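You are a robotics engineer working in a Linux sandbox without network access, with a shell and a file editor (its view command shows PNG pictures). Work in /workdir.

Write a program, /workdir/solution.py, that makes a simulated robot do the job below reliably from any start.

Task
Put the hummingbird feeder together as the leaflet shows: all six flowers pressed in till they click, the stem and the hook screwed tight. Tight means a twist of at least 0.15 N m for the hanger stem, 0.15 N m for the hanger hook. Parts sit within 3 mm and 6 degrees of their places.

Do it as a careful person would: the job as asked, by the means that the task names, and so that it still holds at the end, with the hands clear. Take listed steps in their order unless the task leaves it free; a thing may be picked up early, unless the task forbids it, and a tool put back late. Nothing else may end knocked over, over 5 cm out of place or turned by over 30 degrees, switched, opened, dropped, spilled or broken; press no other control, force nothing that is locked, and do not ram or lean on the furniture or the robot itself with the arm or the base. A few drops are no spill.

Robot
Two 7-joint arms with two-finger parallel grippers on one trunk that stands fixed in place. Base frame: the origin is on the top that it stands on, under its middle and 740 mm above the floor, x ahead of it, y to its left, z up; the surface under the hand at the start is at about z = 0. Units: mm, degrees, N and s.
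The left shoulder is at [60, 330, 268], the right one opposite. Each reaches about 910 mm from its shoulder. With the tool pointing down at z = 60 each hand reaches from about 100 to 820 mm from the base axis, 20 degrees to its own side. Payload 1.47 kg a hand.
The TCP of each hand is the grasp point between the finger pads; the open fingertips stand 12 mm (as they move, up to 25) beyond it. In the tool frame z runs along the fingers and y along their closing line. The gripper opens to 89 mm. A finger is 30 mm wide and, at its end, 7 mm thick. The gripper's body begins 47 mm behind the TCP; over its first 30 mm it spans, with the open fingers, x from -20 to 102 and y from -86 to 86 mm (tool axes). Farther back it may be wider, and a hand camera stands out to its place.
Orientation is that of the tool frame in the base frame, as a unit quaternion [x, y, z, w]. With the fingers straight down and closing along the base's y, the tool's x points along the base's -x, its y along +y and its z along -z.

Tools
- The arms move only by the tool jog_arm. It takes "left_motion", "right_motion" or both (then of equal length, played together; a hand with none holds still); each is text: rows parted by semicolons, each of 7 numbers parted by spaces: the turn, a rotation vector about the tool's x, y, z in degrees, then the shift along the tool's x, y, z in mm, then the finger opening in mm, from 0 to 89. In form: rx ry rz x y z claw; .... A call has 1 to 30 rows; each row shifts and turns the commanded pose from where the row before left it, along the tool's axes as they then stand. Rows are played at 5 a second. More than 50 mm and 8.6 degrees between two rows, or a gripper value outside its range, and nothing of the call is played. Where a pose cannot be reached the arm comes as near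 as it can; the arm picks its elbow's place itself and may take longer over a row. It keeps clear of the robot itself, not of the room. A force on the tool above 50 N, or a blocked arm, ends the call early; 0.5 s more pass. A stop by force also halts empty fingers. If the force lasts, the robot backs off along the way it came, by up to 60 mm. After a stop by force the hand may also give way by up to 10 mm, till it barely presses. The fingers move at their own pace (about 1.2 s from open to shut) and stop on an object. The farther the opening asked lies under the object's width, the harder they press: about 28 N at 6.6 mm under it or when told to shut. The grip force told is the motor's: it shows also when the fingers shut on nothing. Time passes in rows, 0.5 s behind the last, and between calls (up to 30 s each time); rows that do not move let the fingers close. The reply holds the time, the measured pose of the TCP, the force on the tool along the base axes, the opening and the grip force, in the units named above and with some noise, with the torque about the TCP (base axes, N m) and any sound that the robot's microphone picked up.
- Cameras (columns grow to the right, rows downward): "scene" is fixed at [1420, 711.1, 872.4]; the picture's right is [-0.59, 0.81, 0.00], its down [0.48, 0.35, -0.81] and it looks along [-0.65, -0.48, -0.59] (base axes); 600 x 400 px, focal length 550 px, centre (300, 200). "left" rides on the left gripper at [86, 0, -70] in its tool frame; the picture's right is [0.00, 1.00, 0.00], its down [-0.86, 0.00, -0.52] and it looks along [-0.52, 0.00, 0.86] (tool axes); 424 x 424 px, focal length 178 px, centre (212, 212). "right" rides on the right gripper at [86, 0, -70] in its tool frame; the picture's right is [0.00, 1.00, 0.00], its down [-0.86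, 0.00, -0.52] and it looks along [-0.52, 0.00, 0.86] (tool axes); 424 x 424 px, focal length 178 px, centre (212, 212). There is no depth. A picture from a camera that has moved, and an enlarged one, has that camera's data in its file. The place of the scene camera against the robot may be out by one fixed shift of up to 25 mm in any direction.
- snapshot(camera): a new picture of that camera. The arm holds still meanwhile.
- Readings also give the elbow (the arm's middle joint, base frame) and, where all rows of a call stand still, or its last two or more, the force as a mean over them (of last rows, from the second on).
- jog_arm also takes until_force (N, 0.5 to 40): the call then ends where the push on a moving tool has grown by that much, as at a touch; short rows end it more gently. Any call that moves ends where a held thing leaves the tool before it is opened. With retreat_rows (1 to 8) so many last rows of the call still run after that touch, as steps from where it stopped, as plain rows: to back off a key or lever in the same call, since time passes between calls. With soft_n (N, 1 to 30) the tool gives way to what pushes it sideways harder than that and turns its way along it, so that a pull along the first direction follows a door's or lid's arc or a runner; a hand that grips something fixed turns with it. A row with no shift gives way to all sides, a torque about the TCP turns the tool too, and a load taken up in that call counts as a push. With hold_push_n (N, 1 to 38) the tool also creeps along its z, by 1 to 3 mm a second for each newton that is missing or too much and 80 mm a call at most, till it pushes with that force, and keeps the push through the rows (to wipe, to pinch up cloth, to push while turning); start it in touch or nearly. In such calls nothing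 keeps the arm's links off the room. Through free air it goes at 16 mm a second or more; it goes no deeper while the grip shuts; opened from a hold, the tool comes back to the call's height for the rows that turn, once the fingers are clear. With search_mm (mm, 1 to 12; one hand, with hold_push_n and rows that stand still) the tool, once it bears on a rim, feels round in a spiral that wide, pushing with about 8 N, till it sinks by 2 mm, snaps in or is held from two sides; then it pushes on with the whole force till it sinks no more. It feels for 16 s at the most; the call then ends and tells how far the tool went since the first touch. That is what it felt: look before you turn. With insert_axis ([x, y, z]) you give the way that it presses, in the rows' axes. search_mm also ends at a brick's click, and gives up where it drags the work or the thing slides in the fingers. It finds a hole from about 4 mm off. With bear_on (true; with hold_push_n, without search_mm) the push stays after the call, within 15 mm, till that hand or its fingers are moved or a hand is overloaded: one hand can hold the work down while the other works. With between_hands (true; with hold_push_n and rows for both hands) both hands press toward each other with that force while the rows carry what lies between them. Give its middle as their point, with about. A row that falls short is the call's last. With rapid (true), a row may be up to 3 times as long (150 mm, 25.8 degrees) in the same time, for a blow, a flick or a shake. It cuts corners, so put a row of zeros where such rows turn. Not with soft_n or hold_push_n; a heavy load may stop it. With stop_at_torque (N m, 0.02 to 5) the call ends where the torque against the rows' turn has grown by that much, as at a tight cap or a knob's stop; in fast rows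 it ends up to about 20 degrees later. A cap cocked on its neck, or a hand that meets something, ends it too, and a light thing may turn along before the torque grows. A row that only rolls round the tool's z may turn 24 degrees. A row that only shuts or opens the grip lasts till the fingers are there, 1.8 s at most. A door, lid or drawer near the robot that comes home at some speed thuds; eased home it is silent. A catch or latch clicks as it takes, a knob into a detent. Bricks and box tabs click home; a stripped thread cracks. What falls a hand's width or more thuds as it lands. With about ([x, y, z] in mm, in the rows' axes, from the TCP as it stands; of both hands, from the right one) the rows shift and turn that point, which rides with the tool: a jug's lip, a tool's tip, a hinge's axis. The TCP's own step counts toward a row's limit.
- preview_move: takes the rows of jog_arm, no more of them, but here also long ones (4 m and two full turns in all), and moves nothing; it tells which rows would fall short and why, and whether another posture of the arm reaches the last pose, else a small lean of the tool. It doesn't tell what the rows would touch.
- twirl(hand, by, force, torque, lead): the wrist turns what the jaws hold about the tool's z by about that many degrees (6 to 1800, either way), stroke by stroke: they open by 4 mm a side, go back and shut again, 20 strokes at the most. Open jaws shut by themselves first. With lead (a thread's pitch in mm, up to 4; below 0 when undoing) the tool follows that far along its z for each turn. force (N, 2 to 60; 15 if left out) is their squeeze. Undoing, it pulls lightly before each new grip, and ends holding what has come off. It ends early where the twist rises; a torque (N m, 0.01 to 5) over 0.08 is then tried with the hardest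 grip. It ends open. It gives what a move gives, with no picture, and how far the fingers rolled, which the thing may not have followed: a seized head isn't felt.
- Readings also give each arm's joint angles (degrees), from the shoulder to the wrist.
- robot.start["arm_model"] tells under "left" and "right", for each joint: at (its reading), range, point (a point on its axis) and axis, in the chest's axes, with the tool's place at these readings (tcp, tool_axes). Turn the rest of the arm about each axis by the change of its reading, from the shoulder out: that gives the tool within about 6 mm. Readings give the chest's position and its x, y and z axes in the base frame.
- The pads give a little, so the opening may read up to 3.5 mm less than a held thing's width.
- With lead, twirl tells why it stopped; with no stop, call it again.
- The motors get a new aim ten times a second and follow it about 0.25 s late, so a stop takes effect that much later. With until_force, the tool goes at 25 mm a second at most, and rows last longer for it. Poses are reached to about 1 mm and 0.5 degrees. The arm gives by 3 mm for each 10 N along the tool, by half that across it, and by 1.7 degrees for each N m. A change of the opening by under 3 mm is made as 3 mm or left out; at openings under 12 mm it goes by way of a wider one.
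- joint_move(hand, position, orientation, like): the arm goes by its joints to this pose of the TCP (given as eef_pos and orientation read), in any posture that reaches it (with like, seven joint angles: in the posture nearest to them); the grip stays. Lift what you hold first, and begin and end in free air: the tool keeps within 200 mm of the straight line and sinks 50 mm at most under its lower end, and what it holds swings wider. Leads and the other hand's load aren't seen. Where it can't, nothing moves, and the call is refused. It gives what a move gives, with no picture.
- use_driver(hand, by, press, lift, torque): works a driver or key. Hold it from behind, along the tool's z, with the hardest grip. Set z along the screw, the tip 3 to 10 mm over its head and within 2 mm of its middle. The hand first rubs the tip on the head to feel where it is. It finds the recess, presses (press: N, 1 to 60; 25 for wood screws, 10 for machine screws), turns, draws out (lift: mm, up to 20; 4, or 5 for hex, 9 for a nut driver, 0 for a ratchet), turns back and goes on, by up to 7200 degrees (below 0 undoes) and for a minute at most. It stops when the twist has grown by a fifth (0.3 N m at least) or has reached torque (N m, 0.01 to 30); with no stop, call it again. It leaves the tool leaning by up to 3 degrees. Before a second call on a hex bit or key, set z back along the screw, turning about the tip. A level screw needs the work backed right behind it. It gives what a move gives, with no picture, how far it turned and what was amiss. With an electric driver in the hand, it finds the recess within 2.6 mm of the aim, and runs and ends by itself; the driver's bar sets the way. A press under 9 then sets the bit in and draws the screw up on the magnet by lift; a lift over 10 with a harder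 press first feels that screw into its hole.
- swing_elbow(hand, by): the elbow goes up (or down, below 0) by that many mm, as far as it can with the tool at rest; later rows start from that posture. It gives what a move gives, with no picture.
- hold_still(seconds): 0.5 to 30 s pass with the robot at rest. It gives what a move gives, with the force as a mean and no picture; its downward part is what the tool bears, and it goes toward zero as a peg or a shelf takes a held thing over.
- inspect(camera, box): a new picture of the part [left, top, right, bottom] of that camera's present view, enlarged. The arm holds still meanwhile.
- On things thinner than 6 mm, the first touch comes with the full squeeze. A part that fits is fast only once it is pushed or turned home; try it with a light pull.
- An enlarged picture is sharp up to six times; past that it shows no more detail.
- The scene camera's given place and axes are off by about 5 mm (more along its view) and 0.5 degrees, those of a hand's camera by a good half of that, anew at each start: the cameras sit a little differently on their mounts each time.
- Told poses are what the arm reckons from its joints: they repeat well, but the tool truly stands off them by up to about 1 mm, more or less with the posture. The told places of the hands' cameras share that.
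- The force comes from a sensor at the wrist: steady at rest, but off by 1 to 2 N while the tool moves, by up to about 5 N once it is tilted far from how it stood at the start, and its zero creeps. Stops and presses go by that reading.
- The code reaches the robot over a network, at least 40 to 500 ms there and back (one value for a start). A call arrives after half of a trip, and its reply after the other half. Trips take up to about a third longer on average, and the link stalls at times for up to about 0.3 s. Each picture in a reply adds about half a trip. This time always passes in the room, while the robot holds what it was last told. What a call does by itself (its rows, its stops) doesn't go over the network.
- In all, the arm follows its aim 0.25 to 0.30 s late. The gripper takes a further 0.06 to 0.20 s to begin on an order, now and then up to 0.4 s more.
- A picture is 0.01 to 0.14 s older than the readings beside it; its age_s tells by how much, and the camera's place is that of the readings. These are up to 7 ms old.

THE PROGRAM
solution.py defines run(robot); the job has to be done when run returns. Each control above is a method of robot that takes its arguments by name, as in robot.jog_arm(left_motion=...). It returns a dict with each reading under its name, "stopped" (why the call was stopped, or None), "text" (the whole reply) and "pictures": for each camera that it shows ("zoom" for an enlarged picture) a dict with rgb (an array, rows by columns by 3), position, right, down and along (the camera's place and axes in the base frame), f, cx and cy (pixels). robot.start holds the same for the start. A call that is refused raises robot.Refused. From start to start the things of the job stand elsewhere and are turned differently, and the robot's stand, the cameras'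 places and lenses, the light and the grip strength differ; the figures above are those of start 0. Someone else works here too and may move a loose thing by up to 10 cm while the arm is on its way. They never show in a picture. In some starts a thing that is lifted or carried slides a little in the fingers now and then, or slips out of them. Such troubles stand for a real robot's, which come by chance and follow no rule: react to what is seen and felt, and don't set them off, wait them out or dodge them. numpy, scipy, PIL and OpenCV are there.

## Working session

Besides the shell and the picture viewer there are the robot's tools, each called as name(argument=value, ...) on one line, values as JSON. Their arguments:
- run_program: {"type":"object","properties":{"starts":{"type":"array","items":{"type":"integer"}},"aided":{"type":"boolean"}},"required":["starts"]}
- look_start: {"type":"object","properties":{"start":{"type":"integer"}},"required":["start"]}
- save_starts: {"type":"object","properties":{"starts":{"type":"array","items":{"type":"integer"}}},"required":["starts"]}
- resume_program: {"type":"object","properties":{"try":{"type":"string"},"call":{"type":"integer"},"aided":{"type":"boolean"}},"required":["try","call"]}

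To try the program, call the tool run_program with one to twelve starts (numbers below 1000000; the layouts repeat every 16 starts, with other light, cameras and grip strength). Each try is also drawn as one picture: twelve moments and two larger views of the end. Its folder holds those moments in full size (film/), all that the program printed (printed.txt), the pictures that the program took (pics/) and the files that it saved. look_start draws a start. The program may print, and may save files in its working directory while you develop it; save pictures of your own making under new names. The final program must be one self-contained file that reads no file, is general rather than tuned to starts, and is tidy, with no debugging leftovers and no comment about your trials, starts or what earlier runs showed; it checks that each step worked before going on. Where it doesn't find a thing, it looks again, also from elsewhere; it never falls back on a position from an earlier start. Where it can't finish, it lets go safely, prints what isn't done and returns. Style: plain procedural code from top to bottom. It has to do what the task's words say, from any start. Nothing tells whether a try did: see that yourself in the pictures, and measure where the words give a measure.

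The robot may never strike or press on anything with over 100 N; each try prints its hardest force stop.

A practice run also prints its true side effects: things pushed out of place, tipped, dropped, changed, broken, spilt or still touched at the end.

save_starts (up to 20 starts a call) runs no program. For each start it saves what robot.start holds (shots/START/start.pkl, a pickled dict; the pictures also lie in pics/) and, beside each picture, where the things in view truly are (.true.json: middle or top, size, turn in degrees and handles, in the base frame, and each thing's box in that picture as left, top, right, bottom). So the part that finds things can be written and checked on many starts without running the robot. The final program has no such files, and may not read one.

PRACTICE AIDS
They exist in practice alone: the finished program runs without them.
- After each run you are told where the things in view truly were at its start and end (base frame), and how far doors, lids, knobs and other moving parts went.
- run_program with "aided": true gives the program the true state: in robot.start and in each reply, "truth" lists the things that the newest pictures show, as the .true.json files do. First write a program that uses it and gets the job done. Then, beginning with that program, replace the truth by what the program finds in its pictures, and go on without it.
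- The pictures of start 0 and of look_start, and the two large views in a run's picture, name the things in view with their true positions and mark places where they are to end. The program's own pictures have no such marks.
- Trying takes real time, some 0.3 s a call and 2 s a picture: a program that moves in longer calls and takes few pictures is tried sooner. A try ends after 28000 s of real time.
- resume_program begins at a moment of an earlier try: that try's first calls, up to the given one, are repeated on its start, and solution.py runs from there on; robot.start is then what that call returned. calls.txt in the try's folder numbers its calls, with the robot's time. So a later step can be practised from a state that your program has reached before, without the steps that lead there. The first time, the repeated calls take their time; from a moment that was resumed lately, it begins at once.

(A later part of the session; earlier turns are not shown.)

run_program(starts=[0], aided=true)

```text
start 0: the program ran to its end; ended at 8 s after 12 calls; force stops 0; side effects: none; picture: runs/003_start0/film.png
truly, at the start (base frame, mm): feeder dish middle [552.0, -6.0, 30.0], turned 171.0 degrees; feeder cover middle [634.0, -293.0, 24.0], turned 106.0 degrees; ant moat middle [480.0, 296.0, 25.0], turned 151.0 degrees; feeder flower middle [600.0, 166.0, 22.0], turned 27.0 degrees; feeder flower middle [569.0, 440.0, 22.0], turned 136.0 degrees; feeder flower middle [364.0, 298.0, 22.0], turned 148.0 degrees; feeder flower middle [365.0, 194.0, 19.0], turned 84.0 degrees; feeder flower middle [446.0, 147.0, 9.0], turned -106.0 degrees; feeder flower middle [664.0, 431.0, 22.0], turned 134.0 degrees; hanger stem middle [450.0, 220.0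, 65.0], turned 90.0 degrees; hanger hook middle [690.0, 279.0, 12.0], turned -108.0 degrees; feeder leaflet middle [202.0, 8.0, 133.0], turned 81.0 degrees; white peg board middle [520.0, 305.0, 12.0], turned 90.0 degrees
truly, at the end (base frame, mm): feeder dish middle [552.0, -6.0, 30.0], turned 171.0 degrees; feeder cover middle [634.0, -293.0, 24.0], turned 106.0 degrees; ant moat middle [480.0, 296.0, 25.0], turned 151.0 degrees; feeder flower middle [600.0, 166.0, 22.0], turned 27.0 degrees; feeder flower middle [569.0, 440.0, 22.0], turned 136.0 degrees; feeder flower middle [364.0, 298.0, 22.0], turned 148.0 degrees; feeder flower middle [365.0, 194.0, 19.0], turned 84.0 degrees; feeder flower middle [446.0, 147.0, 9.0], turned -106.0 degrees; feeder flower middle [664.0, 431.0, 22.0], turned 134.0 degrees; hanger stem middle [450.0, 220.0, 65.0], turned 90.0 degrees; hanger hook middle [690.0, 279.0, 12.0], turned -108.0 degrees; white peg board middle [520.0, 305.0, 12.0], turned 90.0 degrees; white cutting board middle [537.0, -344.0, 5.0], turned 95.0 degrees; feeder leaflet middle [202.0, 8.0, 133.0], turned 81.0 degrees
tre': [690.0, 279.0, 12.0], 'size': [31.0, 22.0, 54.0], 'yaw': -108.0, 'tilt': 87, 'foot_top_z': [-1.0, 25.0]}, {'name': 'feeder leaflet', 'centre': [202.0, 8.0, 133.0], 'size': [420.0, 193.0, 265.0], 'yaw': 81.0, 'tilt': 0, 'foot_top_z': [0.0, 265.0]}, {'name': 'white peg board', 'centre': [520.0, 305.0, 12.0], 'size': [280.0, 330.0, 24.0], 'yaw': 90.0, 'tilt': 0, 'foot_top_z': [0.0, 24.0]}]
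time: 2.5
left_eef_pos: [414.7, 475.0, 282.0]
left_orientation: [0.0, 1.0, 0.0, 0.0]
left_force: [0.0, 0.1, 0.1]
left_ft_torque: [-0.01, 0.0, 0.0]
left_grip_width: 88.9
left_finger_force: 0.1
left_joint angles: [-31.3, -18.6, 7.9, 126.6, 2.7, 71.8, 155.4]
left_elbow: [25.9, 301.0, 562.0]
right_eef_pos: [499.9, -329.9, 300.2]
right_orientation: [0.0, 1.0, 0.001, 0.0]
right_force: [-0.2, 0.1, -0.6]
right_ft_torque: [-0.01, -0.03, 0.0]
right_grip_width: 88.9
right_finger_force: 0.0
right_joint angles: [36.9, -9.4, -34.2, 113.3, -5.3, 74.5, -175.6]
right_elbow: [74.0, -357.2, 563.8]
right joints allow a turn about the tool's z of: [350.0, 0.0]
chest position: [-0.1, 0.2, 268.1]
chest axes: [[1.0, -0.0001, 0.0], [0.0001, 1.0, 0.0], [0.0, 0.0, 1.0]]
dict_keys(['stopped', 'text', 'time', 'left_eef_pos', 'left_orientation', 'left_force', 'left_ft_torque', 'left_grip_width', 'left_finger_force', 'left_joint angles', 'left_elbow', 'right_eef_pos', 'right_orientation', 'right_force', 'right_ft_torque', 'right_grip_width', 'right_finger_force', 'right_joint angles', 'right_elbow', "right joints allow a turn about the tool's z of", 'chest position', 'chest axes', 'truth', 'pictures'])
dict_keys([])
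2.67 times; it has an f, cx and cy of its own
dict_keys(['stopped', 'text', '2.67 times; it has an f, cx and cy of its own', 'truth', 'pictures'])
time: 7.2
left_eef_pos: [414.6, 475.1, 282.1]
left_orientation: [0.0, 1.0, 0.0, 0.0]
left_force: [0.0, 0.1, 0.0]
left_ft_torque: [-0.01, 0.0, 0.0]
left_grip_width: 88.9
left_finger_force: 0.0
left_joint angles: [-31.3, -18.6, 7.9, 126.7, 2.6, 71.8, 155.4]
left_elbow: [25.9, 301.0, 562.0]
right_eef_pos: [619.9, -0.2, 199.7]
right_orientation: [0.001, 1.0, 0.0, 0.001]
right_force: [0.3, 0.4, 0.1]
right_ft_torque: [-0.05, 0.04, 0.0]
right_grip_width: 88.9
right_finger_force: 0.1
right_joint angles: [43.2, 39.8, -20.3, 67.3, 13.3, 75.0, -156.0]
right_elbow: [237.3, -189.0, 462.1]
right joints allow a turn about the tool's z of: [350.0, -20.0]
chest position: [-0.1, 0.2, 268.1]
chest axes: [[1.0, 0.0, 0.0], [0.0, 1.0, 0.0], [0.0, 0.0, 1.0]]
taken
```

```bash
cd /workdir; ls -R runs/003_start0; cat runs/003_start0/calls.txt; cat > mont.py <<'E'
import sys
from PIL import Image
out=sys.argv[1]; cols=int(sys.argv[2]); fs=sys.argv[3:]
ims=[Image.open(f).convert('RGB') for f in fs]
w=max(i.width for i in ims);h=max(i.height for i in ims)
M=Image.new('RGB',(w*cols,h*((len(ims)+cols-1)//cols)))
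for k,i in enumerate(ims): M.paste(i,((k%cols)*w,(k//cols)*h))
M.save(out); print(M.size,[i.size for i in ims])
E
python3 mont.py v/a.png 3 runs/003_start0/pics/*zoom*.png
```

```text
runs/003_start0:
calls.txt
film
film.png
pics
printed.txt
solution.py

runs/003_start0/film:
00_0s.png
01_0s.png
02_0s.png
03_7s.png
04_7s.png
05_7s.png
06_7s.png
07_7s.png
08_7s.png
09_8s.png
10_8s.png
11_8s.png

runs/003_start0/pics:
000_left.json
000_left.png
000_right.json
000_right.png
000_scene.json
000_scene.png
002_zoom.json
002_zoom.png
003_zoom.json
003_zoom.png
004_zoom.json
004_zoom.png
005_zoom.json
005_zoom.png
006_zoom.json
006_zoom.png
007_zoom.json
007_zoom.png
008_zoom.json
008_zoom.png
009_zoom.json
009_zoom.png
010_zoom.json
010_zoom.png
013_right.json
013_right.png
1 2.5 s jog_arm
2 2.7 s inspect
3 2.9 s inspect
4 3.2 s inspect
5 3.4 s inspect
6 3.6 s inspect
7 3.9 s inspect
8 4.2 s inspect
9 4.4 s inspect
10 4.6 s inspect
11 7.2 s jog_arm
12 7.4 s snapshot
(1800, 1200) [(600, 400), (600, 400), (600, 400), (600, 400), (600, 400), (600, 400), (600, 400), (600, 400), (600, 400)]
```

View /workdir/v/a.png

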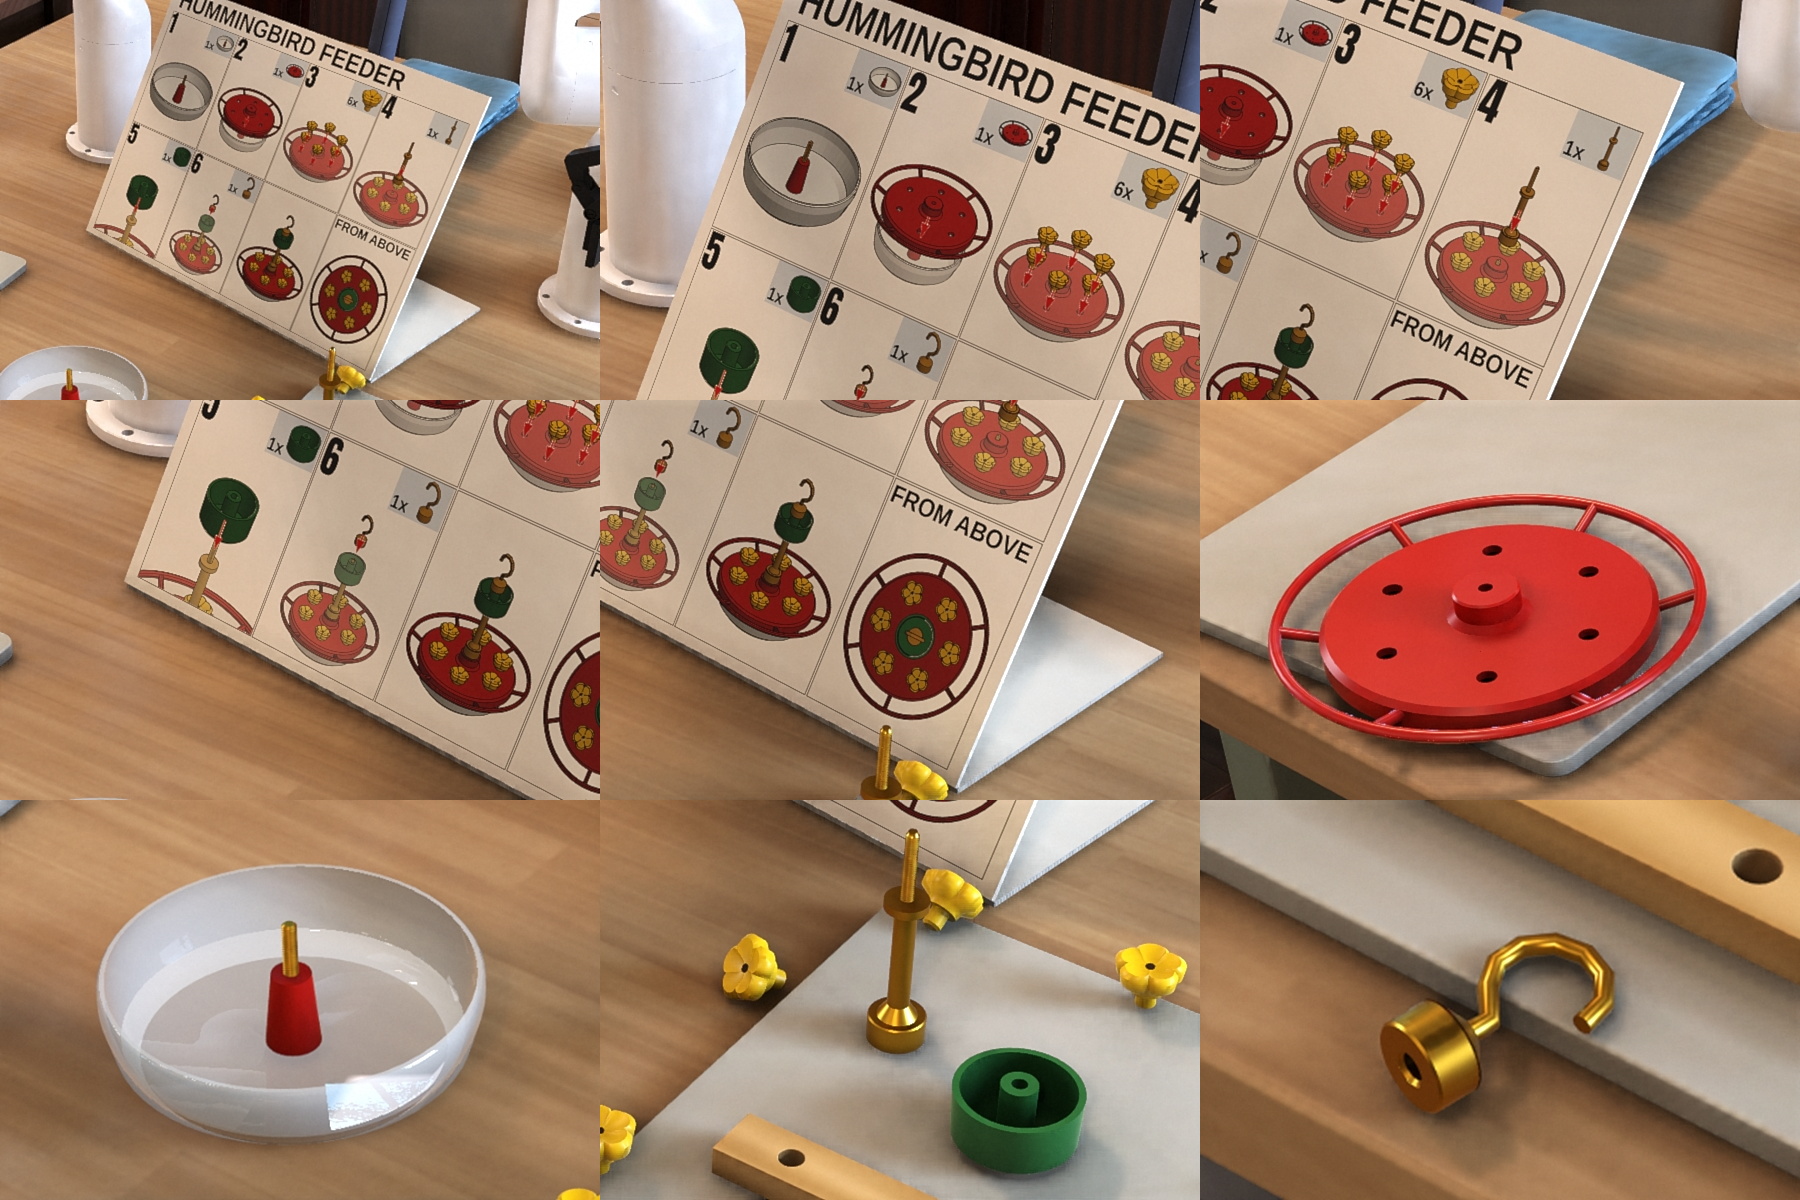

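```bash
cd /workdir; cat > lib0.py <<'E'
import numpy as np
from scipy.spatial.transform import Rotation as Rot
from PIL import Image
import json,pickle
S={}
SH={'left':np.array([60.,330.]),'right':np.array([60.,-330.])}
def note(r):
    S['r']=r
    return r
def pose(h):
    r=S['r']; return np.array(r[h+'_eef_pos']),Rot.from_quat(r[h+'_orientation']).as_matrix()
def frame(psi,tau=0):
    a,t=np.radians([psi,tau])
    x=np.array([np.cos(t)*np.cos(a),np.cos(t)*np.sin(a),np.sin(t)]);z=np.array([np.sin(t)*np.cos(a),np.sin(t)*np.sin(a),-np.cos(t)])
    return np.column_stack([x,np.cross(z,x),z])
def wrap(a): return (a+180)%360-180
def azim(h,p): return np.degrees(np.arctan2(p[1]-SH[h][1],p[0]-SH[h][0]))
def head(R): return np.degrees(np.arctan2(R[0,1],-R[1,1]))
def txt(rs): return '; '.join(' '.join('%.3f'%x for x in r) for r in rs)
def play(robot,h,rs,**k):
    for i in range(0,len(rs),30):
        r=note(robot.jog_arm(**{h+'_motion':txt(rs[i:i+30])},**k))
        if r['stopped']: break
    return r
def go(robot,h,p,psi=None,tau=None,claw=None,step=40,rest=1,**k):
    p0,R0=pose(h); p=np.array(p,float)
    if claw is None: claw=S.get(h+'claw',89)
    S[h+'claw']=claw
    psi0=head(R0); tau0=np.degrees(np.arctan2(R0[2,0],-R0[2,2]))
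    if psi is None: psi=psi0
    if tau is None: tau=tau0
    j7=S['r'][h+'_joint angles'][6]*(1 if h=='left' else -1)
    r0=wrap(psi0-azim(h,p0)); r0+=360*round((j7-r0)/360)
    a=azim(h,p0)+r0; b=azim(h,p)+wrap(psi-azim(h,p))
    n=int(max(1,np.ceil(np.linalg.norm(p-p0)/step),np.ceil(np.hypot(b-a,tau-tau0)/8)))
    rs=[];R=R0
    for i in range(1,n+1):
        R1=frame(a+(b-a)*i/n,tau0+(tau-tau0)*i/n)
        rs.append(list(np.degrees(Rot.from_matrix(R.T@R1).as_rotvec()))+list(R.T@(p-p0)/n)+[claw]);R=R1
    rs+=[[0]*6+[claw]]*rest
    return play(robot,h,rs,**k)
def grip(robot,h,c):
    S[h+'claw']=c
    return play(robot,h,[[0]*6+[c]]*3)
def show(h,tag=''):
    r=S['r']; p,R=pose(h)
    extra=[l for l in r['text'].split('\n') if not l.startswith(('left_','right_','chest','time'))]
    print(tag,'t',r['time'],p,'psi %.1f tau %.1f'%(head(R),np.degrees(np.arctan2(R[2,0],-R[2,2]))),'F',r[h+'_force'],'T',r[h+'_ft_torque'],'w',r[h+'_grip_width'],r[h+'_finger_force'],'q',np.round(r[h+'_joint angles']).astype(int).tolist(),r['stopped'] or '',extra)
def proj(pic,P):
    d=np.array(P,float)-pic['position']; z=d@pic['along']
    return np.array([pic['cx']+pic['f']*(d@pic['right'])/z,pic['cy']+pic['f']*(d@pic['down'])/z])
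def campic(robot,cam):
    if cam=='scene': return robot.start['pictures']['scene']
    p,R=pose(cam)
    return dict(position=p+R@[86.9,0,-69.6],right=R@[0,1,0],down=R@[-.856,0,-.517],along=R@[-.517,0,.856],f=178.1,cx=212,cy=212)
def zoom(robot,cam,P,size):
    pic=campic(robot,cam); c=proj(pic,P); half=max(8,size/2*pic['f']/((np.array(P)-pic['position'])@pic['along']))
    W,H=(600,400) if cam=='scene' else (424,424)
    box=[int(max(0,c[0]-half)),int(max(0,c[1]-half)),int(min(W,c[0]+half)),int(min(H,c[1]+half))]
    r=robot.inspect(camera=cam,box=box); S['truth']=r.get('truth')
    return r['pictures']['zoom']
def tell(*names):
    for t in S.get('truth') or []:
        if any(n in t['name'] for n in names): print('   TRUE',t['name'],t['centre'],t['yaw'],t['tilt'],t['foot_top_z'])
E
cat lib0.py > solution.py; cat >> solution.py <<'E'
def run(robot):
    note(robot.start)
    go(robot,'right',[480,-170,300],0); show('right')
    go(robot,'right',[480,-170,60],0); show('right')
    for c in [89,60,40,30,22,10,0]:
        grip(robot,'right',c); go(robot,'right',[480,-170,32],0,0)
        go(robot,'right',[480,-170,5],step=2,until_force=3); show('right','touch %d'%c)
        note(robot.hold_still(seconds=0.5)); show('right')
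        go(robot,'right',[480,-170,40],0,0)
    go(robot,'right',[560,-170,200],-60,0,89)
    zoom(robot,'scene',[560,-170,260],220)
    grip(robot,'right',30)
    zoom(robot,'scene',[560,-170,260],220)
    zoom(robot,'scene',[560,-170,210],100)
    go(robot,'right',[560,-170,200],45,0,30)
    zoom(robot,'scene',[560,-170,260],220)
    zoom(robot,'scene',[560,-170,210],100)
    robot.snapshot(camera='right')
    grip(robot,'right',0)
    zoom(robot,'scene',[560,-170,260],220)
    robot.snapshot(camera='right')
    grip(robot,'right',89)
    zoom(robot,'scene',[560,-170,260],220)
E
```

```text
(no output)
```

run_program(starts=[0])

```text
start 0: the program ran to its end; ended at 73 s after 51 calls; force stops 0; side effects: none; picture: runs/004_start0/film.png
truly, at the start (base frame, mm): feeder dish middle [552.0, -6.0, 30.0], turned 171.0 degrees; feeder cover middle [634.0, -293.0, 24.0], turned 106.0 degrees; ant moat middle [480.0, 296.0, 25.0], turned 151.0 degrees; feeder flower middle [600.0, 166.0, 22.0], turned 27.0 degrees; feeder flower middle [569.0, 440.0, 22.0], turned 136.0 degrees; feeder flower middle [364.0, 298.0, 22.0], turned 148.0 degrees; feeder flower middle [365.0, 194.0, 19.0], turned 84.0 degrees; feeder flower middle [446.0, 147.0, 9.0], turned -106.0 degrees; feeder flower middle [664.0, 431.0, 22.0], turned 134.0 degrees; hanger stem middle [450.0, 220.0, 65.0], turned 90.0 degrees; hanger hook middle [690.0, 279.0, 12.0], turned -108.0 degrees; feeder leaflet middle [202.0, 8.0, 133.0], turned 81.0 degrees; white peg board middle [520.0, 305.0, 12.0], turned 90.0 degrees
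truly, at the end (base frame, mm): feeder dish middle [552.0, -6.0, 30.0], turned 171.0 degrees; feeder cover middle [634.0, -293.0, 24.0], turned 106.0 degrees; ant moat middle [480.0, 296.0, 25.0], turned 151.0 degrees; feeder flower middle [600.0, 166.0, 22.0], turned 27.0 degrees; feeder flower middle [569.0, 440.0, 22.0], turned 136.0 degrees; feeder flower middle [364.0, 298.0, 22.0], turned 148.0 degrees; feeder flower middle [365.0, 194.0, 19.0], turned 84.0 degrees; feeder flower middle [446.0, 147.0, 9.0], turned -106.0 degrees; feeder flower middle [664.0, 431.0, 22.0], turned 134.0 degrees; hanger stem middle [450.0, 220.0, 65.0], turned 90.0 degrees; hanger hook middle [690.0, 279.0, 12.0], turned -108.0 degrees; white cutting board middle [537.0, -344.0, 5.0], turned 95.0 degrees; white peg board middle [520.0, 305.0, 12.0], turned 90.0 degrees; feeder leaflet middle [202.0, 8.0, 133.0], turned 81.0 degrees
force on the tool changed by as much as was asked; the commanded pose now lies on the row's line, as far along as the tool got ["right joints allow a turn about the tool's z of: [200.0, -240.0]", "stopped in row 6 (right hand): the force on the tool changed by as much as was asked; the commanded pose now lies on the row's line, as far along as the tool got"]
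 t 35.8 [ 480.5 -169.9   25. ] psi 0.1 tau -0.2 F [0.1, -0.1, 0.4] T [0.01, 0.02, 0.0] w 30.0 0.0 q [24, 18, -4, 133, 3, 30, 19]  []
touch 22 t 41.3 [ 480.3 -169.9   25.3] psi 0.1 tau -0.3 F [0.0, 0.2, 0.4] T [-0.04, 0.03, 0.0] w 22.0 0.1 q [24, 18, -3, 133, 2, 30, 19] stopped in row 6 (right hand): the force on the tool changed by as much as was asked; the commanded pose now lies on the row's line, as far along as the tool got ["right joints allow a turn about the tool's z of: [200.0, -240.0]", "stopped in row 6 (right hand): the force on the tool changed by as much as was asked; the commanded pose now lies on the row's line, as far along as the tool got"]
 t 42.5 [ 480.3 -169.9   25.3] psi 0.1 tau -0.3 F [0.3, 0.1, 0.2] T [-0.03, 0.05, 0.0] w 22.0 0.1 q [24, 18, -3, 133, 2, 30, 19]  []
touch 10 t 48.0 [ 480.1 -170.4   25.4] psi -0.1 tau -0.1 F [0.4, 0.0, 0.2] T [-0.01, 0.05, 0.0] w 9.9 0.1 q [24, 17, -4, 133, 2, 30, 19] stopped in row 5 (right hand): the force on the tool changed by as much as was asked; the commanded pose now lies on the row's line, as far along as the tool got ["right joints allow a turn about the tool's z of: [200.0, -240.0]", "stopped in row 5 (right hand): the force on the tool changed by as much as was asked; the commanded pose now lies on the row's line, as far along as the tool got"]
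 t 49.1 [ 480.1 -170.3   25.4] psi -0.1 tau -0.1 F [0.6, 0.2, -0.1] T [-0.03, 0.09, -0.01] w 9.9 0.1 q [24, 17, -4, 133, 2, 30, 19]  []
touch 0 t 54.9 [ 479.9 -169.6   24.6] psi -0.1 tau -0.1 F [0.3, 0.0, 0.3] T [-0.02, 0.08, -0.02] w 0.0 22.5 q [24, 18, -3, 133, 2, 30, 19] stopped in row 6 (right hand): the force on the tool changed by as much as was asked; the commanded pose now lies on the row's line, as far along as the tool got ["right joints allow a turn about the tool's z of: [200.0, -240.0]", "stopped in row 6 (right hand): the force on the tool changed by as much as was asked; the commanded pose now lies on the row's line, as far along as the tool got"]
 t 56.0 [ 480.  -169.6   24.6] psi -0.1 tau -0.1 F [0.1, 0.1, 0.1] T [-0.03, 0.03, -0.01] w 0.0 23.0 q [24, 18, -3, 133, 2, 30, 19]  []
```

```bash
cd /workdir; cut -c1-170 runs/004_start0/printed.txt | grep -v '^touch'; python3 mont.py v/a.png 3 $(ls runs/004_start0/pics/*.png | grep -v 000_)
```

```text
 t 5.4 [ 479.6 -170.5  300.1] psi 0.1 tau -0.2 F [0.2, 0.0, -0.3] T [0.0, 0.04, 0.0] w 88.9 0.2 q [24, -6, -3, 112, 0, 74, 21]  ["right joints allow a turn about the tool
 t 8.5 [ 480.8 -170.7   60.9] psi -0.3 tau -0.2 F [0.2, 0.2, -0.1] T [-0.04, 0.04, -0.01] w 88.9 0.0 q [23, 12, -2, 132, 0, 36, 21]  ["right joints allow a turn about the
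 t 14.9 [ 480.7 -169.3   22.1] psi 0.1 tau 0.1 F [0.4, 0.4, 0.3] T [-0.06, 0.07, 0.0] w 88.9 0.0 q [25, 18, -4, 133, 2, 29, 19]  []
 t 22.1 [ 479.6 -169.5   23.1] psi -0.5 tau 0.2 F [0.2, 0.0, 0.7] T [-0.03, 0.08, -0.02] w 60.0 0.5 q [25, 18, -4, 133, 2, 29, 20]  []
 t 29.1 [ 479.9 -170.5   24.6] psi 0.1 tau -0.2 F [0.4, 0.4, 0.2] T [-0.08, 0.08, 0.0] w 39.9 0.0 q [24, 18, -4, 133, 3, 30, 19]  []
 t 35.8 [ 480.5 -169.9   25. ] psi 0.1 tau -0.2 F [0.1, -0.1, 0.4] T [0.01, 0.02, 0.0] w 30.0 0.0 q [24, 18, -4, 133, 3, 30, 19]  []
 t 42.5 [ 480.3 -169.9   25.3] psi 0.1 tau -0.3 F [0.3, 0.1, 0.2] T [-0.03, 0.05, 0.0] w 22.0 0.1 q [24, 18, -3, 133, 2, 30, 19]  []
 t 49.1 [ 480.1 -170.3   25.4] psi -0.1 tau -0.1 F [0.6, 0.2, -0.1] T [-0.03, 0.09, -0.01] w 9.9 0.1 q [24, 17, -4, 133, 2, 30, 19]  []
 t 56.0 [ 480.  -169.6   24.6] psi -0.1 tau -0.1 F [0.1, 0.1, 0.1] T [-0.03, 0.03, -0.01] w 0.0 23.0 q [24, 18, -3, 133, 2, 30, 19]  []
(1800, 1272) [(600, 400), (600, 400), (600, 400), (600, 400), (600, 400), (424, 424), (600, 400), (424, 424), (600, 400)]
```

View /workdir/v/a.png

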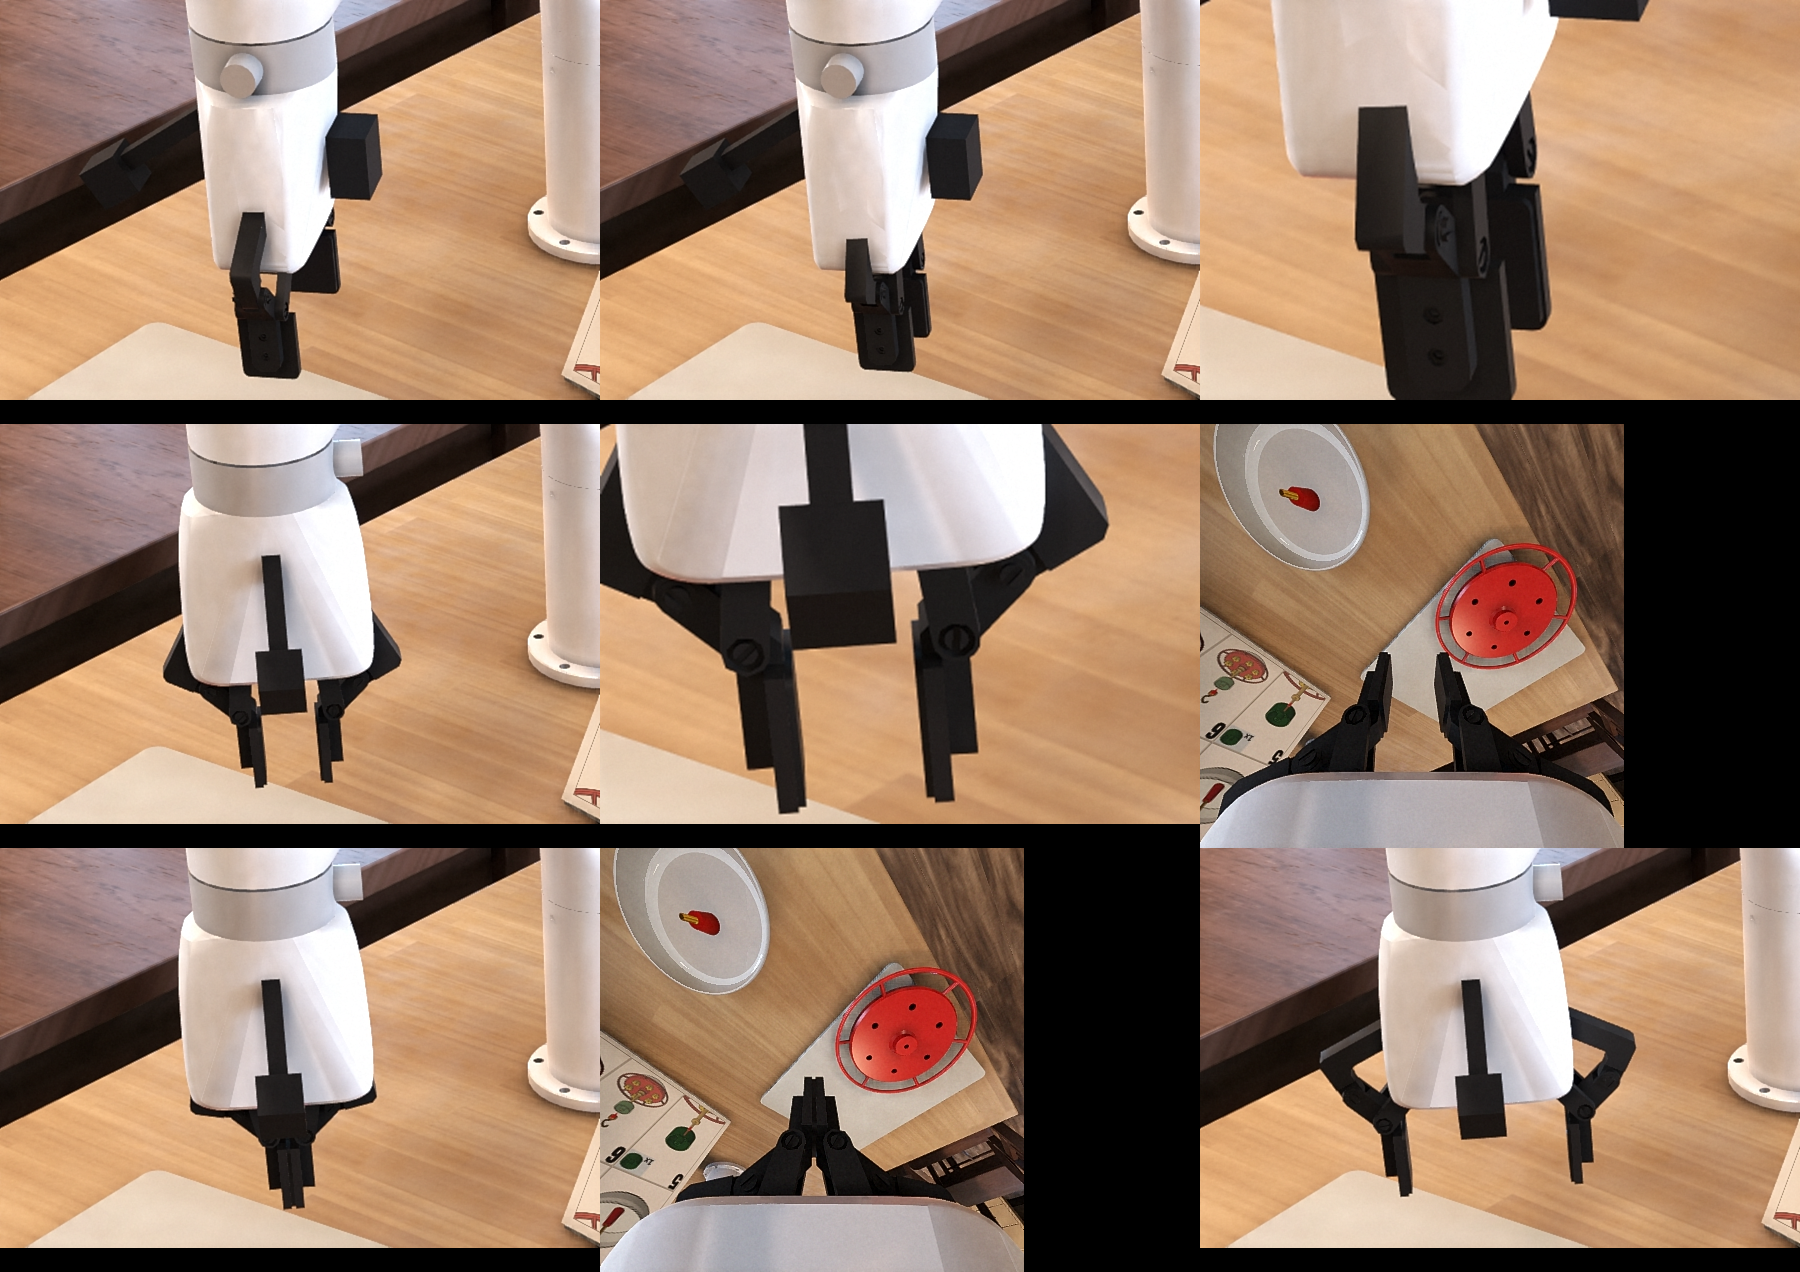

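```bash
cd /workdir; cat lib0.py > solution.py; cat >> solution.py <<'E'
def run(robot):
    note(robot.start)
    log=[]
    def Z(tag,h,P,size):
        p=zoom(robot,h,P,size); log.append((tag,h,pose(h),p))
    C=np.array([634,-293,25.])
    go(robot,'right',[560,-293,300],0)
    for psi in [-135,-90,-45,0,45,90,135]:
        go(robot,'right',[634,-293,130],psi,0); show('right')
        Z('cover','right',C,130)
    for psi in [90,0,-90]:
        go(robot,'right',[634,-293,70],psi,0); show('right')
        Z('cover','right',C,130)
    go(robot,'right',[560,-293,130],0,40); Z('cover','right',C,130);Z('coverall','right',C,240)
    go(robot,'right',[480,-293,100],0,70); Z('cover','right',C,130);Z('coverall','right',C,240)
    go(robot,'right',[560,-200,200],0,0)
    D=np.array([552,-6,35.])
    for psi in [-30,30,90,150]:
        go(robot,'right',[552,-6,120],psi,0); show('right')
        Z('dish','right',D,190); Z('post','right',D,70)
    go(robot,'right',[480,-120,130],60,60); Z('dish','right',D,190); Z('post','right',D,70)
    go(robot,'right',[480,-330,250],0,0)
    go(robot,'left',[500,400,250],0,0)
    for tag,P,size,zz,psis in [('flower',[569,440,22],50,75,[-120,0,120]),('tipped',[446,147,9],50,75,[-120,-30,60]),('hook',[690,279,12],75,70,[-135,-45,45,135]),('moat',[480,296,25],80,170,[-90,30,130]),('stem',[450,220,65],140,175,[-100,0,100])]:
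        go(robot,'left',[P[0],P[1],200],psis[0],0)
        for psi in psis:
            go(robot,'left',[P[0],P[1],zz],psi,0); show('left')
            Z(tag,'left',P,size)
        go(robot,'left',[P[0],P[1],200],0,0)
    go(robot,'left',[450,350,200],-80,0)
    go(robot,'left',[450,340,110],-80,60); show('left'); Z('stem','left',[450,220,65],140); Z('moat','left',[480,296,25],80);Z('tipped','left',[446,147,9],50);Z('flower','left',[600,166,22],50)
    pickle.dump(log,open('log.pkl','wb'))
E
```

```text
(no output)
```

run_program(starts=[0])

```text
start 0: the program ran to its end; ended at 161 s after 93 calls; force stops 0; side effects: none; picture: runs/005_start0/film.png
truly, at the start (base frame, mm): feeder dish middle [552.0, -6.0, 30.0], turned 171.0 degrees; feeder cover middle [634.0, -293.0, 24.0], turned 106.0 degrees; ant moat middle [480.0, 296.0, 25.0], turned 151.0 degrees; feeder flower middle [600.0, 166.0, 22.0], turned 27.0 degrees; feeder flower middle [569.0, 440.0, 22.0], turned 136.0 degrees; feeder flower middle [364.0, 298.0, 22.0], turned 148.0 degrees; feeder flower middle [365.0, 194.0, 19.0], turned 84.0 degrees; feeder flower middle [446.0, 147.0, 9.0], turned -106.0 degrees; feeder flower middle [664.0, 431.0, 22.0], turned 134.0 degrees; hanger stem middle [450.0, 220.0, 65.0], turned 90.0 degrees; hanger hook middle [690.0, 279.0, 12.0], turned -108.0 degrees; feeder leaflet middle [202.0, 8.0, 133.0], turned 81.0 degrees; white peg board middle [520.0, 305.0, 12.0], turned 90.0 degrees
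truly, at the end (base frame, mm): feeder dish middle [479.0, -37.0, 30.0], turned 170.0 degrees; feeder cover middle [634.0, -293.0, 24.0], turned 106.0 degrees; ant moat middle [480.0, 296.0, 25.0], turned 151.0 degrees; feeder flower middle [600.0, 166.0, 22.0], turned 27.0 degrees; feeder flower middle [569.0, 440.0, 22.0], turned 136.0 degrees; feeder flower middle [364.0, 298.0, 22.0], turned 148.0 degrees; feeder flower middle [365.0, 194.0, 19.0], turned 84.0 degrees; feeder flower middle [446.0, 147.0, 9.0], turned -106.0 degrees; feeder flower middle [664.0, 431.0, 22.0], turned 134.0 degrees; hanger stem middle [436.0, 220.0, 67.0], turned 90.0 degrees; hanger hook middle [690.0, 279.0, 12.0], turned -108.0 degrees; white peg board middle [520.0, 305.0, 12.0], turned 90.0 degrees; white cutting board middle [537.0, -344.0, 5.0], turned 95.0 degrees; feeder leaflet middle [202.0, 8.0, 133.0], turned 81.0 degrees
6]  ["left joints allow a turn about the tool's z of: [170.0, -220.0]"]
 t 97.9 [446.5 147.3  74.9] psi 59.9 tau 0.2 F [-0.1, 0.2, 0.2] T [-0.03, -0.01, 0.0] w 88.9 0.1 q [46, 7, -20, 137, 4, 36, 82]  ["left joints allow a turn about the tool's z of: [260.0, -130.0]"]
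 t 106.6 [690.3 278.7  69.4] psi -135.0 tau -0.0 F [-0.2, 0.1, 0.3] T [-0.02, -0.03, 0.0] w 88.9 0.1 q [16, 42, -15, 84, 12, 55, -137]  ["left joints allow a turn about the tool's z of: [70.0, -330.0]"]
 t 110.1 [690.4 279.2  70.8] psi -45.0 tau 0.2 F [-0.3, 0.1, 0.5] T [-0.02, -0.04, 0.01] w 88.9 0.0 q [29, 46, -33, 84, 28, 58, -56]  ["left joints allow a turn about the tool's z of: [160.0, -240.0]"]
 t 113.7 [690.7 279.4  70. ] psi 45.0 tau 0.2 F [-0.3, 0.1, 0.3] T [-0.02, -0.05, 0.02] w 88.9 0.1 q [37, 52, -47, 82, 40, 63, 28]  ["left joints allow a turn about the tool's z of: [240.0, -150.0]"]
 t 117.3 [689.5 278.2  69.5] psi 135.0 tau -0.0 F [-0.2, 0.3, 0.3] T [-0.05, -0.03, 0.01] w 88.9 0.1 q [43, 59, -59, 81, 52, 69, 113]  ["left joints allow a turn about the tool's z of: [340.0, -60.0]"]
 t 126.2 [480.  296.4 170.4] psi -89.7 tau -0.2 F [-0.4, 0.1, 0.2] T [-0.02, -0.05, 0.0] w 88.9 0.0 q [50, -7, -44, 132, -6, 53, -80]  ["left joints allow a turn about the tool's z of: [130.0, -260.0]"]
 t 130.4 [479.8 296.2 170.2] psi 29.8 tau -0.1 F [-0.1, 0.2, 0.2] T [-0.03, -0.03, 0.0] w 88.9 0.1 q [38, -6, -33, 133, -4, 53, 37]  ["left joints allow a turn about the tool's z of: [250.0, -140.0]"]
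 t 134.1 [479.9 296.3 169.9] psi 129.9 tau -0.1 F [-0.1, 0.0, 0.3] T [-0.01, -0.02, 0.0] w 88.9 0.0 q [29, -6, -24, 133, -3, 52, 137]  ["left joints allow a turn about the tool's z of: [350.0, -40.0]"]
 t 143.2 [450.7 221.  174.6] psi -100.1 tau 0.3 F [-0.4, 0.1, 0.5] T [-0.02, -0.06, 0.01] w 88.9 0.1 q [60, -11, -43, 135, -9, 54, -77]  ["left joints allow a turn about the tool's z of: [130.0, -260.0]"]
 t 146.9 [449.9 219.2 174.9] psi -0.1 tau -0.0 F [-0.3, 0.1, 0.3] T [-0.03, -0.04, -0.01] w 88.9 0.0 q [46, -10, -29, 135, -6, 53, 20]  ["left joints allow a turn about the tool's z of: [240.0, -150.0]"]
 t 150.6 [449.7 220.1 174.5] psi 100.0 tau -0.1 F [-0.2, 0.1, 0.4] T [-0.02, -0.03, 0.0] w 88.9 0.1 q [38, -9, -22, 135, -4, 53, 119]  ["left joints allow a turn about the tool's z of: [340.0, -50.0]"]
 t 159.9 [449.9 340.1 109.5] psi -80.2 tau 59.9 F [4.7, -0.8, -1.6] T [-0.16, 0.31, -0.58] w 88.9 0.1 q [74, -58, -102, 139, 0, 47, -106]  ["left joints allow a turn about the tool's z of: [110.0, -320.0]"]
```

```bash
cd /workdir; cut -c1-150 runs/005_start0/printed.txt | sed -n 8,22p; python3 - <<'E'
import pickle
from PIL import Image
log=pickle.load(open('runs/005_start0/log.pkl','rb'))
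print([(i,l[0]) for i,l in enumerate(log)])
def M(ids,name,cols):
    im=Image.new('RGB',(424*cols,424*((len(ids)+cols-1)//cols)))
    for k,i in enumerate(ids): im.paste(Image.fromarray(log[i][3]['rgb']),((k%cols)*424,(k//cols)*424))
    im.save(name)
M([0,8,12,13,14,15,16,17,20,21,22,23],'v/a.png',4)
M(list(range(24,44)),'v/b.png',5)
E
```

```text
 t 26.0 [ 633.5 -292.6   70.6] psi 90.2 tau 0.3 F [0.5, 0.2, 0.1] T [-0.02, 0.07, 0.0] w 88.9 0.1 q [-5, 31, 10, 102, -6, 48, -82]  ["right joints all
 t 29.5 [ 635.2 -292.7   69.4] psi -0.1 tau 0.1 F [0.4, -0.1, -0.3] T [0.02, 0.07, 0.0] w 88.9 0.0 q [12, 31, -9, 102, 6, 47, 0]  ["right joints allow
 t 33.0 [ 633.5 -293.6   70.1] psi -90.0 tau -0.2 F [0.5, 0.1, -0.3] T [-0.01, 0.07, 0.0] w 88.9 0.1 q [25, 33, -25, 102, 18, 49, 82]  ["right joints 
 t 44.6 [552.4  -5.5 120.5] psi -30.3 tau -0.1 F [0.7, 0.2, 0.6] T [-0.03, 0.1, 0.01] w 88.9 0.1 q [171, -43, -125, 94, -38, 64, 87]  ["right joints a
 t 47.5 [551.4  -5.9 120.1] psi 30.0 tau 0.2 F [0.3, -0.2, -0.2] T [0.02, 0.04, 0.0] w 88.9 0.1 q [164, -52, -112, 93, -51, 71, 33]  ["right joints al
 t 50.5 [552.1  -6.1 120.1] psi 90.1 tau -0.0 F [0.1, 0.1, 0.3] T [0.0, 0.02, -0.01] w 88.9 0.1 q [162, -59, -105, 92, -58, 76, -24]  ["right joints a
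 t 53.5 [552.1  -6.2 119.7] psi 150.2 tau 0.3 F [0.5, 0.0, 0.0] T [0.01, 0.08, -0.01] w 88.9 0.1 q [161, -64, -99, 91, -64, 81, -82]  ["right joints a
 t 72.6 [569.2 439.6  74.7] psi -119.7 tau 0.4 F [-0.1, 0.2, 0.4] T [-0.03, -0.02, 0.02] w 88.9 0.1 q [-13, 22, 1, 116, 0, 43, -132]  ["left joints al
 t 76.7 [569.1 439.3  75. ] psi -0.2 tau -0.1 F [0.0, -0.1, 0.3] T [0.01, 0.0, 0.0] w 88.9 0.2 q [5, 22, -18, 116, 9, 43, -18]  ["left joints allow a 
 t 81.0 [569.1 439.7  74.7] psi 119.9 tau -0.4 F [0.0, -0.1, 0.3] T [0.01, 0.0, 0.0] w 88.9 0.0 q [24, 27, -39, 115, 24, 45, 91]  ["left joints allow 
 t 90.9 [446.3 147.4  75. ] psi -120.0 tau 0.1 F [0.0, 0.2, 0.3] T [-0.03, 0.01, 0.01] w 88.9 0.0 q [29, 7, -4, 137, 1, 37, -96]  ["left joints allow 
 t 94.4 [446.5 147.1  74.5] psi -29.9 tau 0.3 F [-0.1, 0.1, 0.3] T [-0.02, -0.03, 0.0] w 88.9 0.1 q [34, 7, -9, 137, 2, 36, -6]  ["left joints allow a
 t 97.9 [446.5 147.3  74.9] psi 59.9 tau 0.2 F [-0.1, 0.2, 0.2] T [-0.03, -0.01, 0.0] w 88.9 0.1 q [46, 7, -20, 137, 4, 36, 82]  ["left joints allow a
 t 106.6 [690.3 278.7  69.4] psi -135.0 tau -0.0 F [-0.2, 0.1, 0.3] T [-0.02, -0.03, 0.0] w 88.9 0.1 q [16, 42, -15, 84, 12, 55, -137]  ["left joints 
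 t 110.1 [690.4 279.2  70.8] psi -45.0 tau 0.2 F [-0.3, 0.1, 0.5] T [-0.02, -0.04, 0.01] w 88.9 0.0 q [29, 46, -33, 84, 28, 58, -56]  ["left joints al
[(0, 'cover'), (1, 'cover'), (2, 'cover'), (3, 'cover'), (4, 'cover'), (5, 'cover'), (6, 'cover'), (7, 'cover'), (8, 'cover'), (9, 'cover'), (10, 'cover'), (11, 'coverall'), (12, 'cover'), (13, 'coverall'), (14, 'dish'), (15, 'post'), (16, 'dish'), (17, 'post'), (18, 'dish'), (19, 'post'), (20, 'dish'), (21, 'post'), (22, 'dish'), (23, 'post'), (24, 'flower'), (25, 'flower'), (26, 'flower'), (27, 'tipped'), (28, 'tipped'), (29, 'tipped'), (30, 'hook'), (31, 'hook'), (32, 'hook'), (33, 'hook'), (34, 'moat'), (35, 'moat'), (36, 'moat'), (37, 'stem'), (38, 'stem'), (39, 'stem'), (40, 'stem'), (41, 'moat'), (42, 'tipped'), (43, 'flower')]
```

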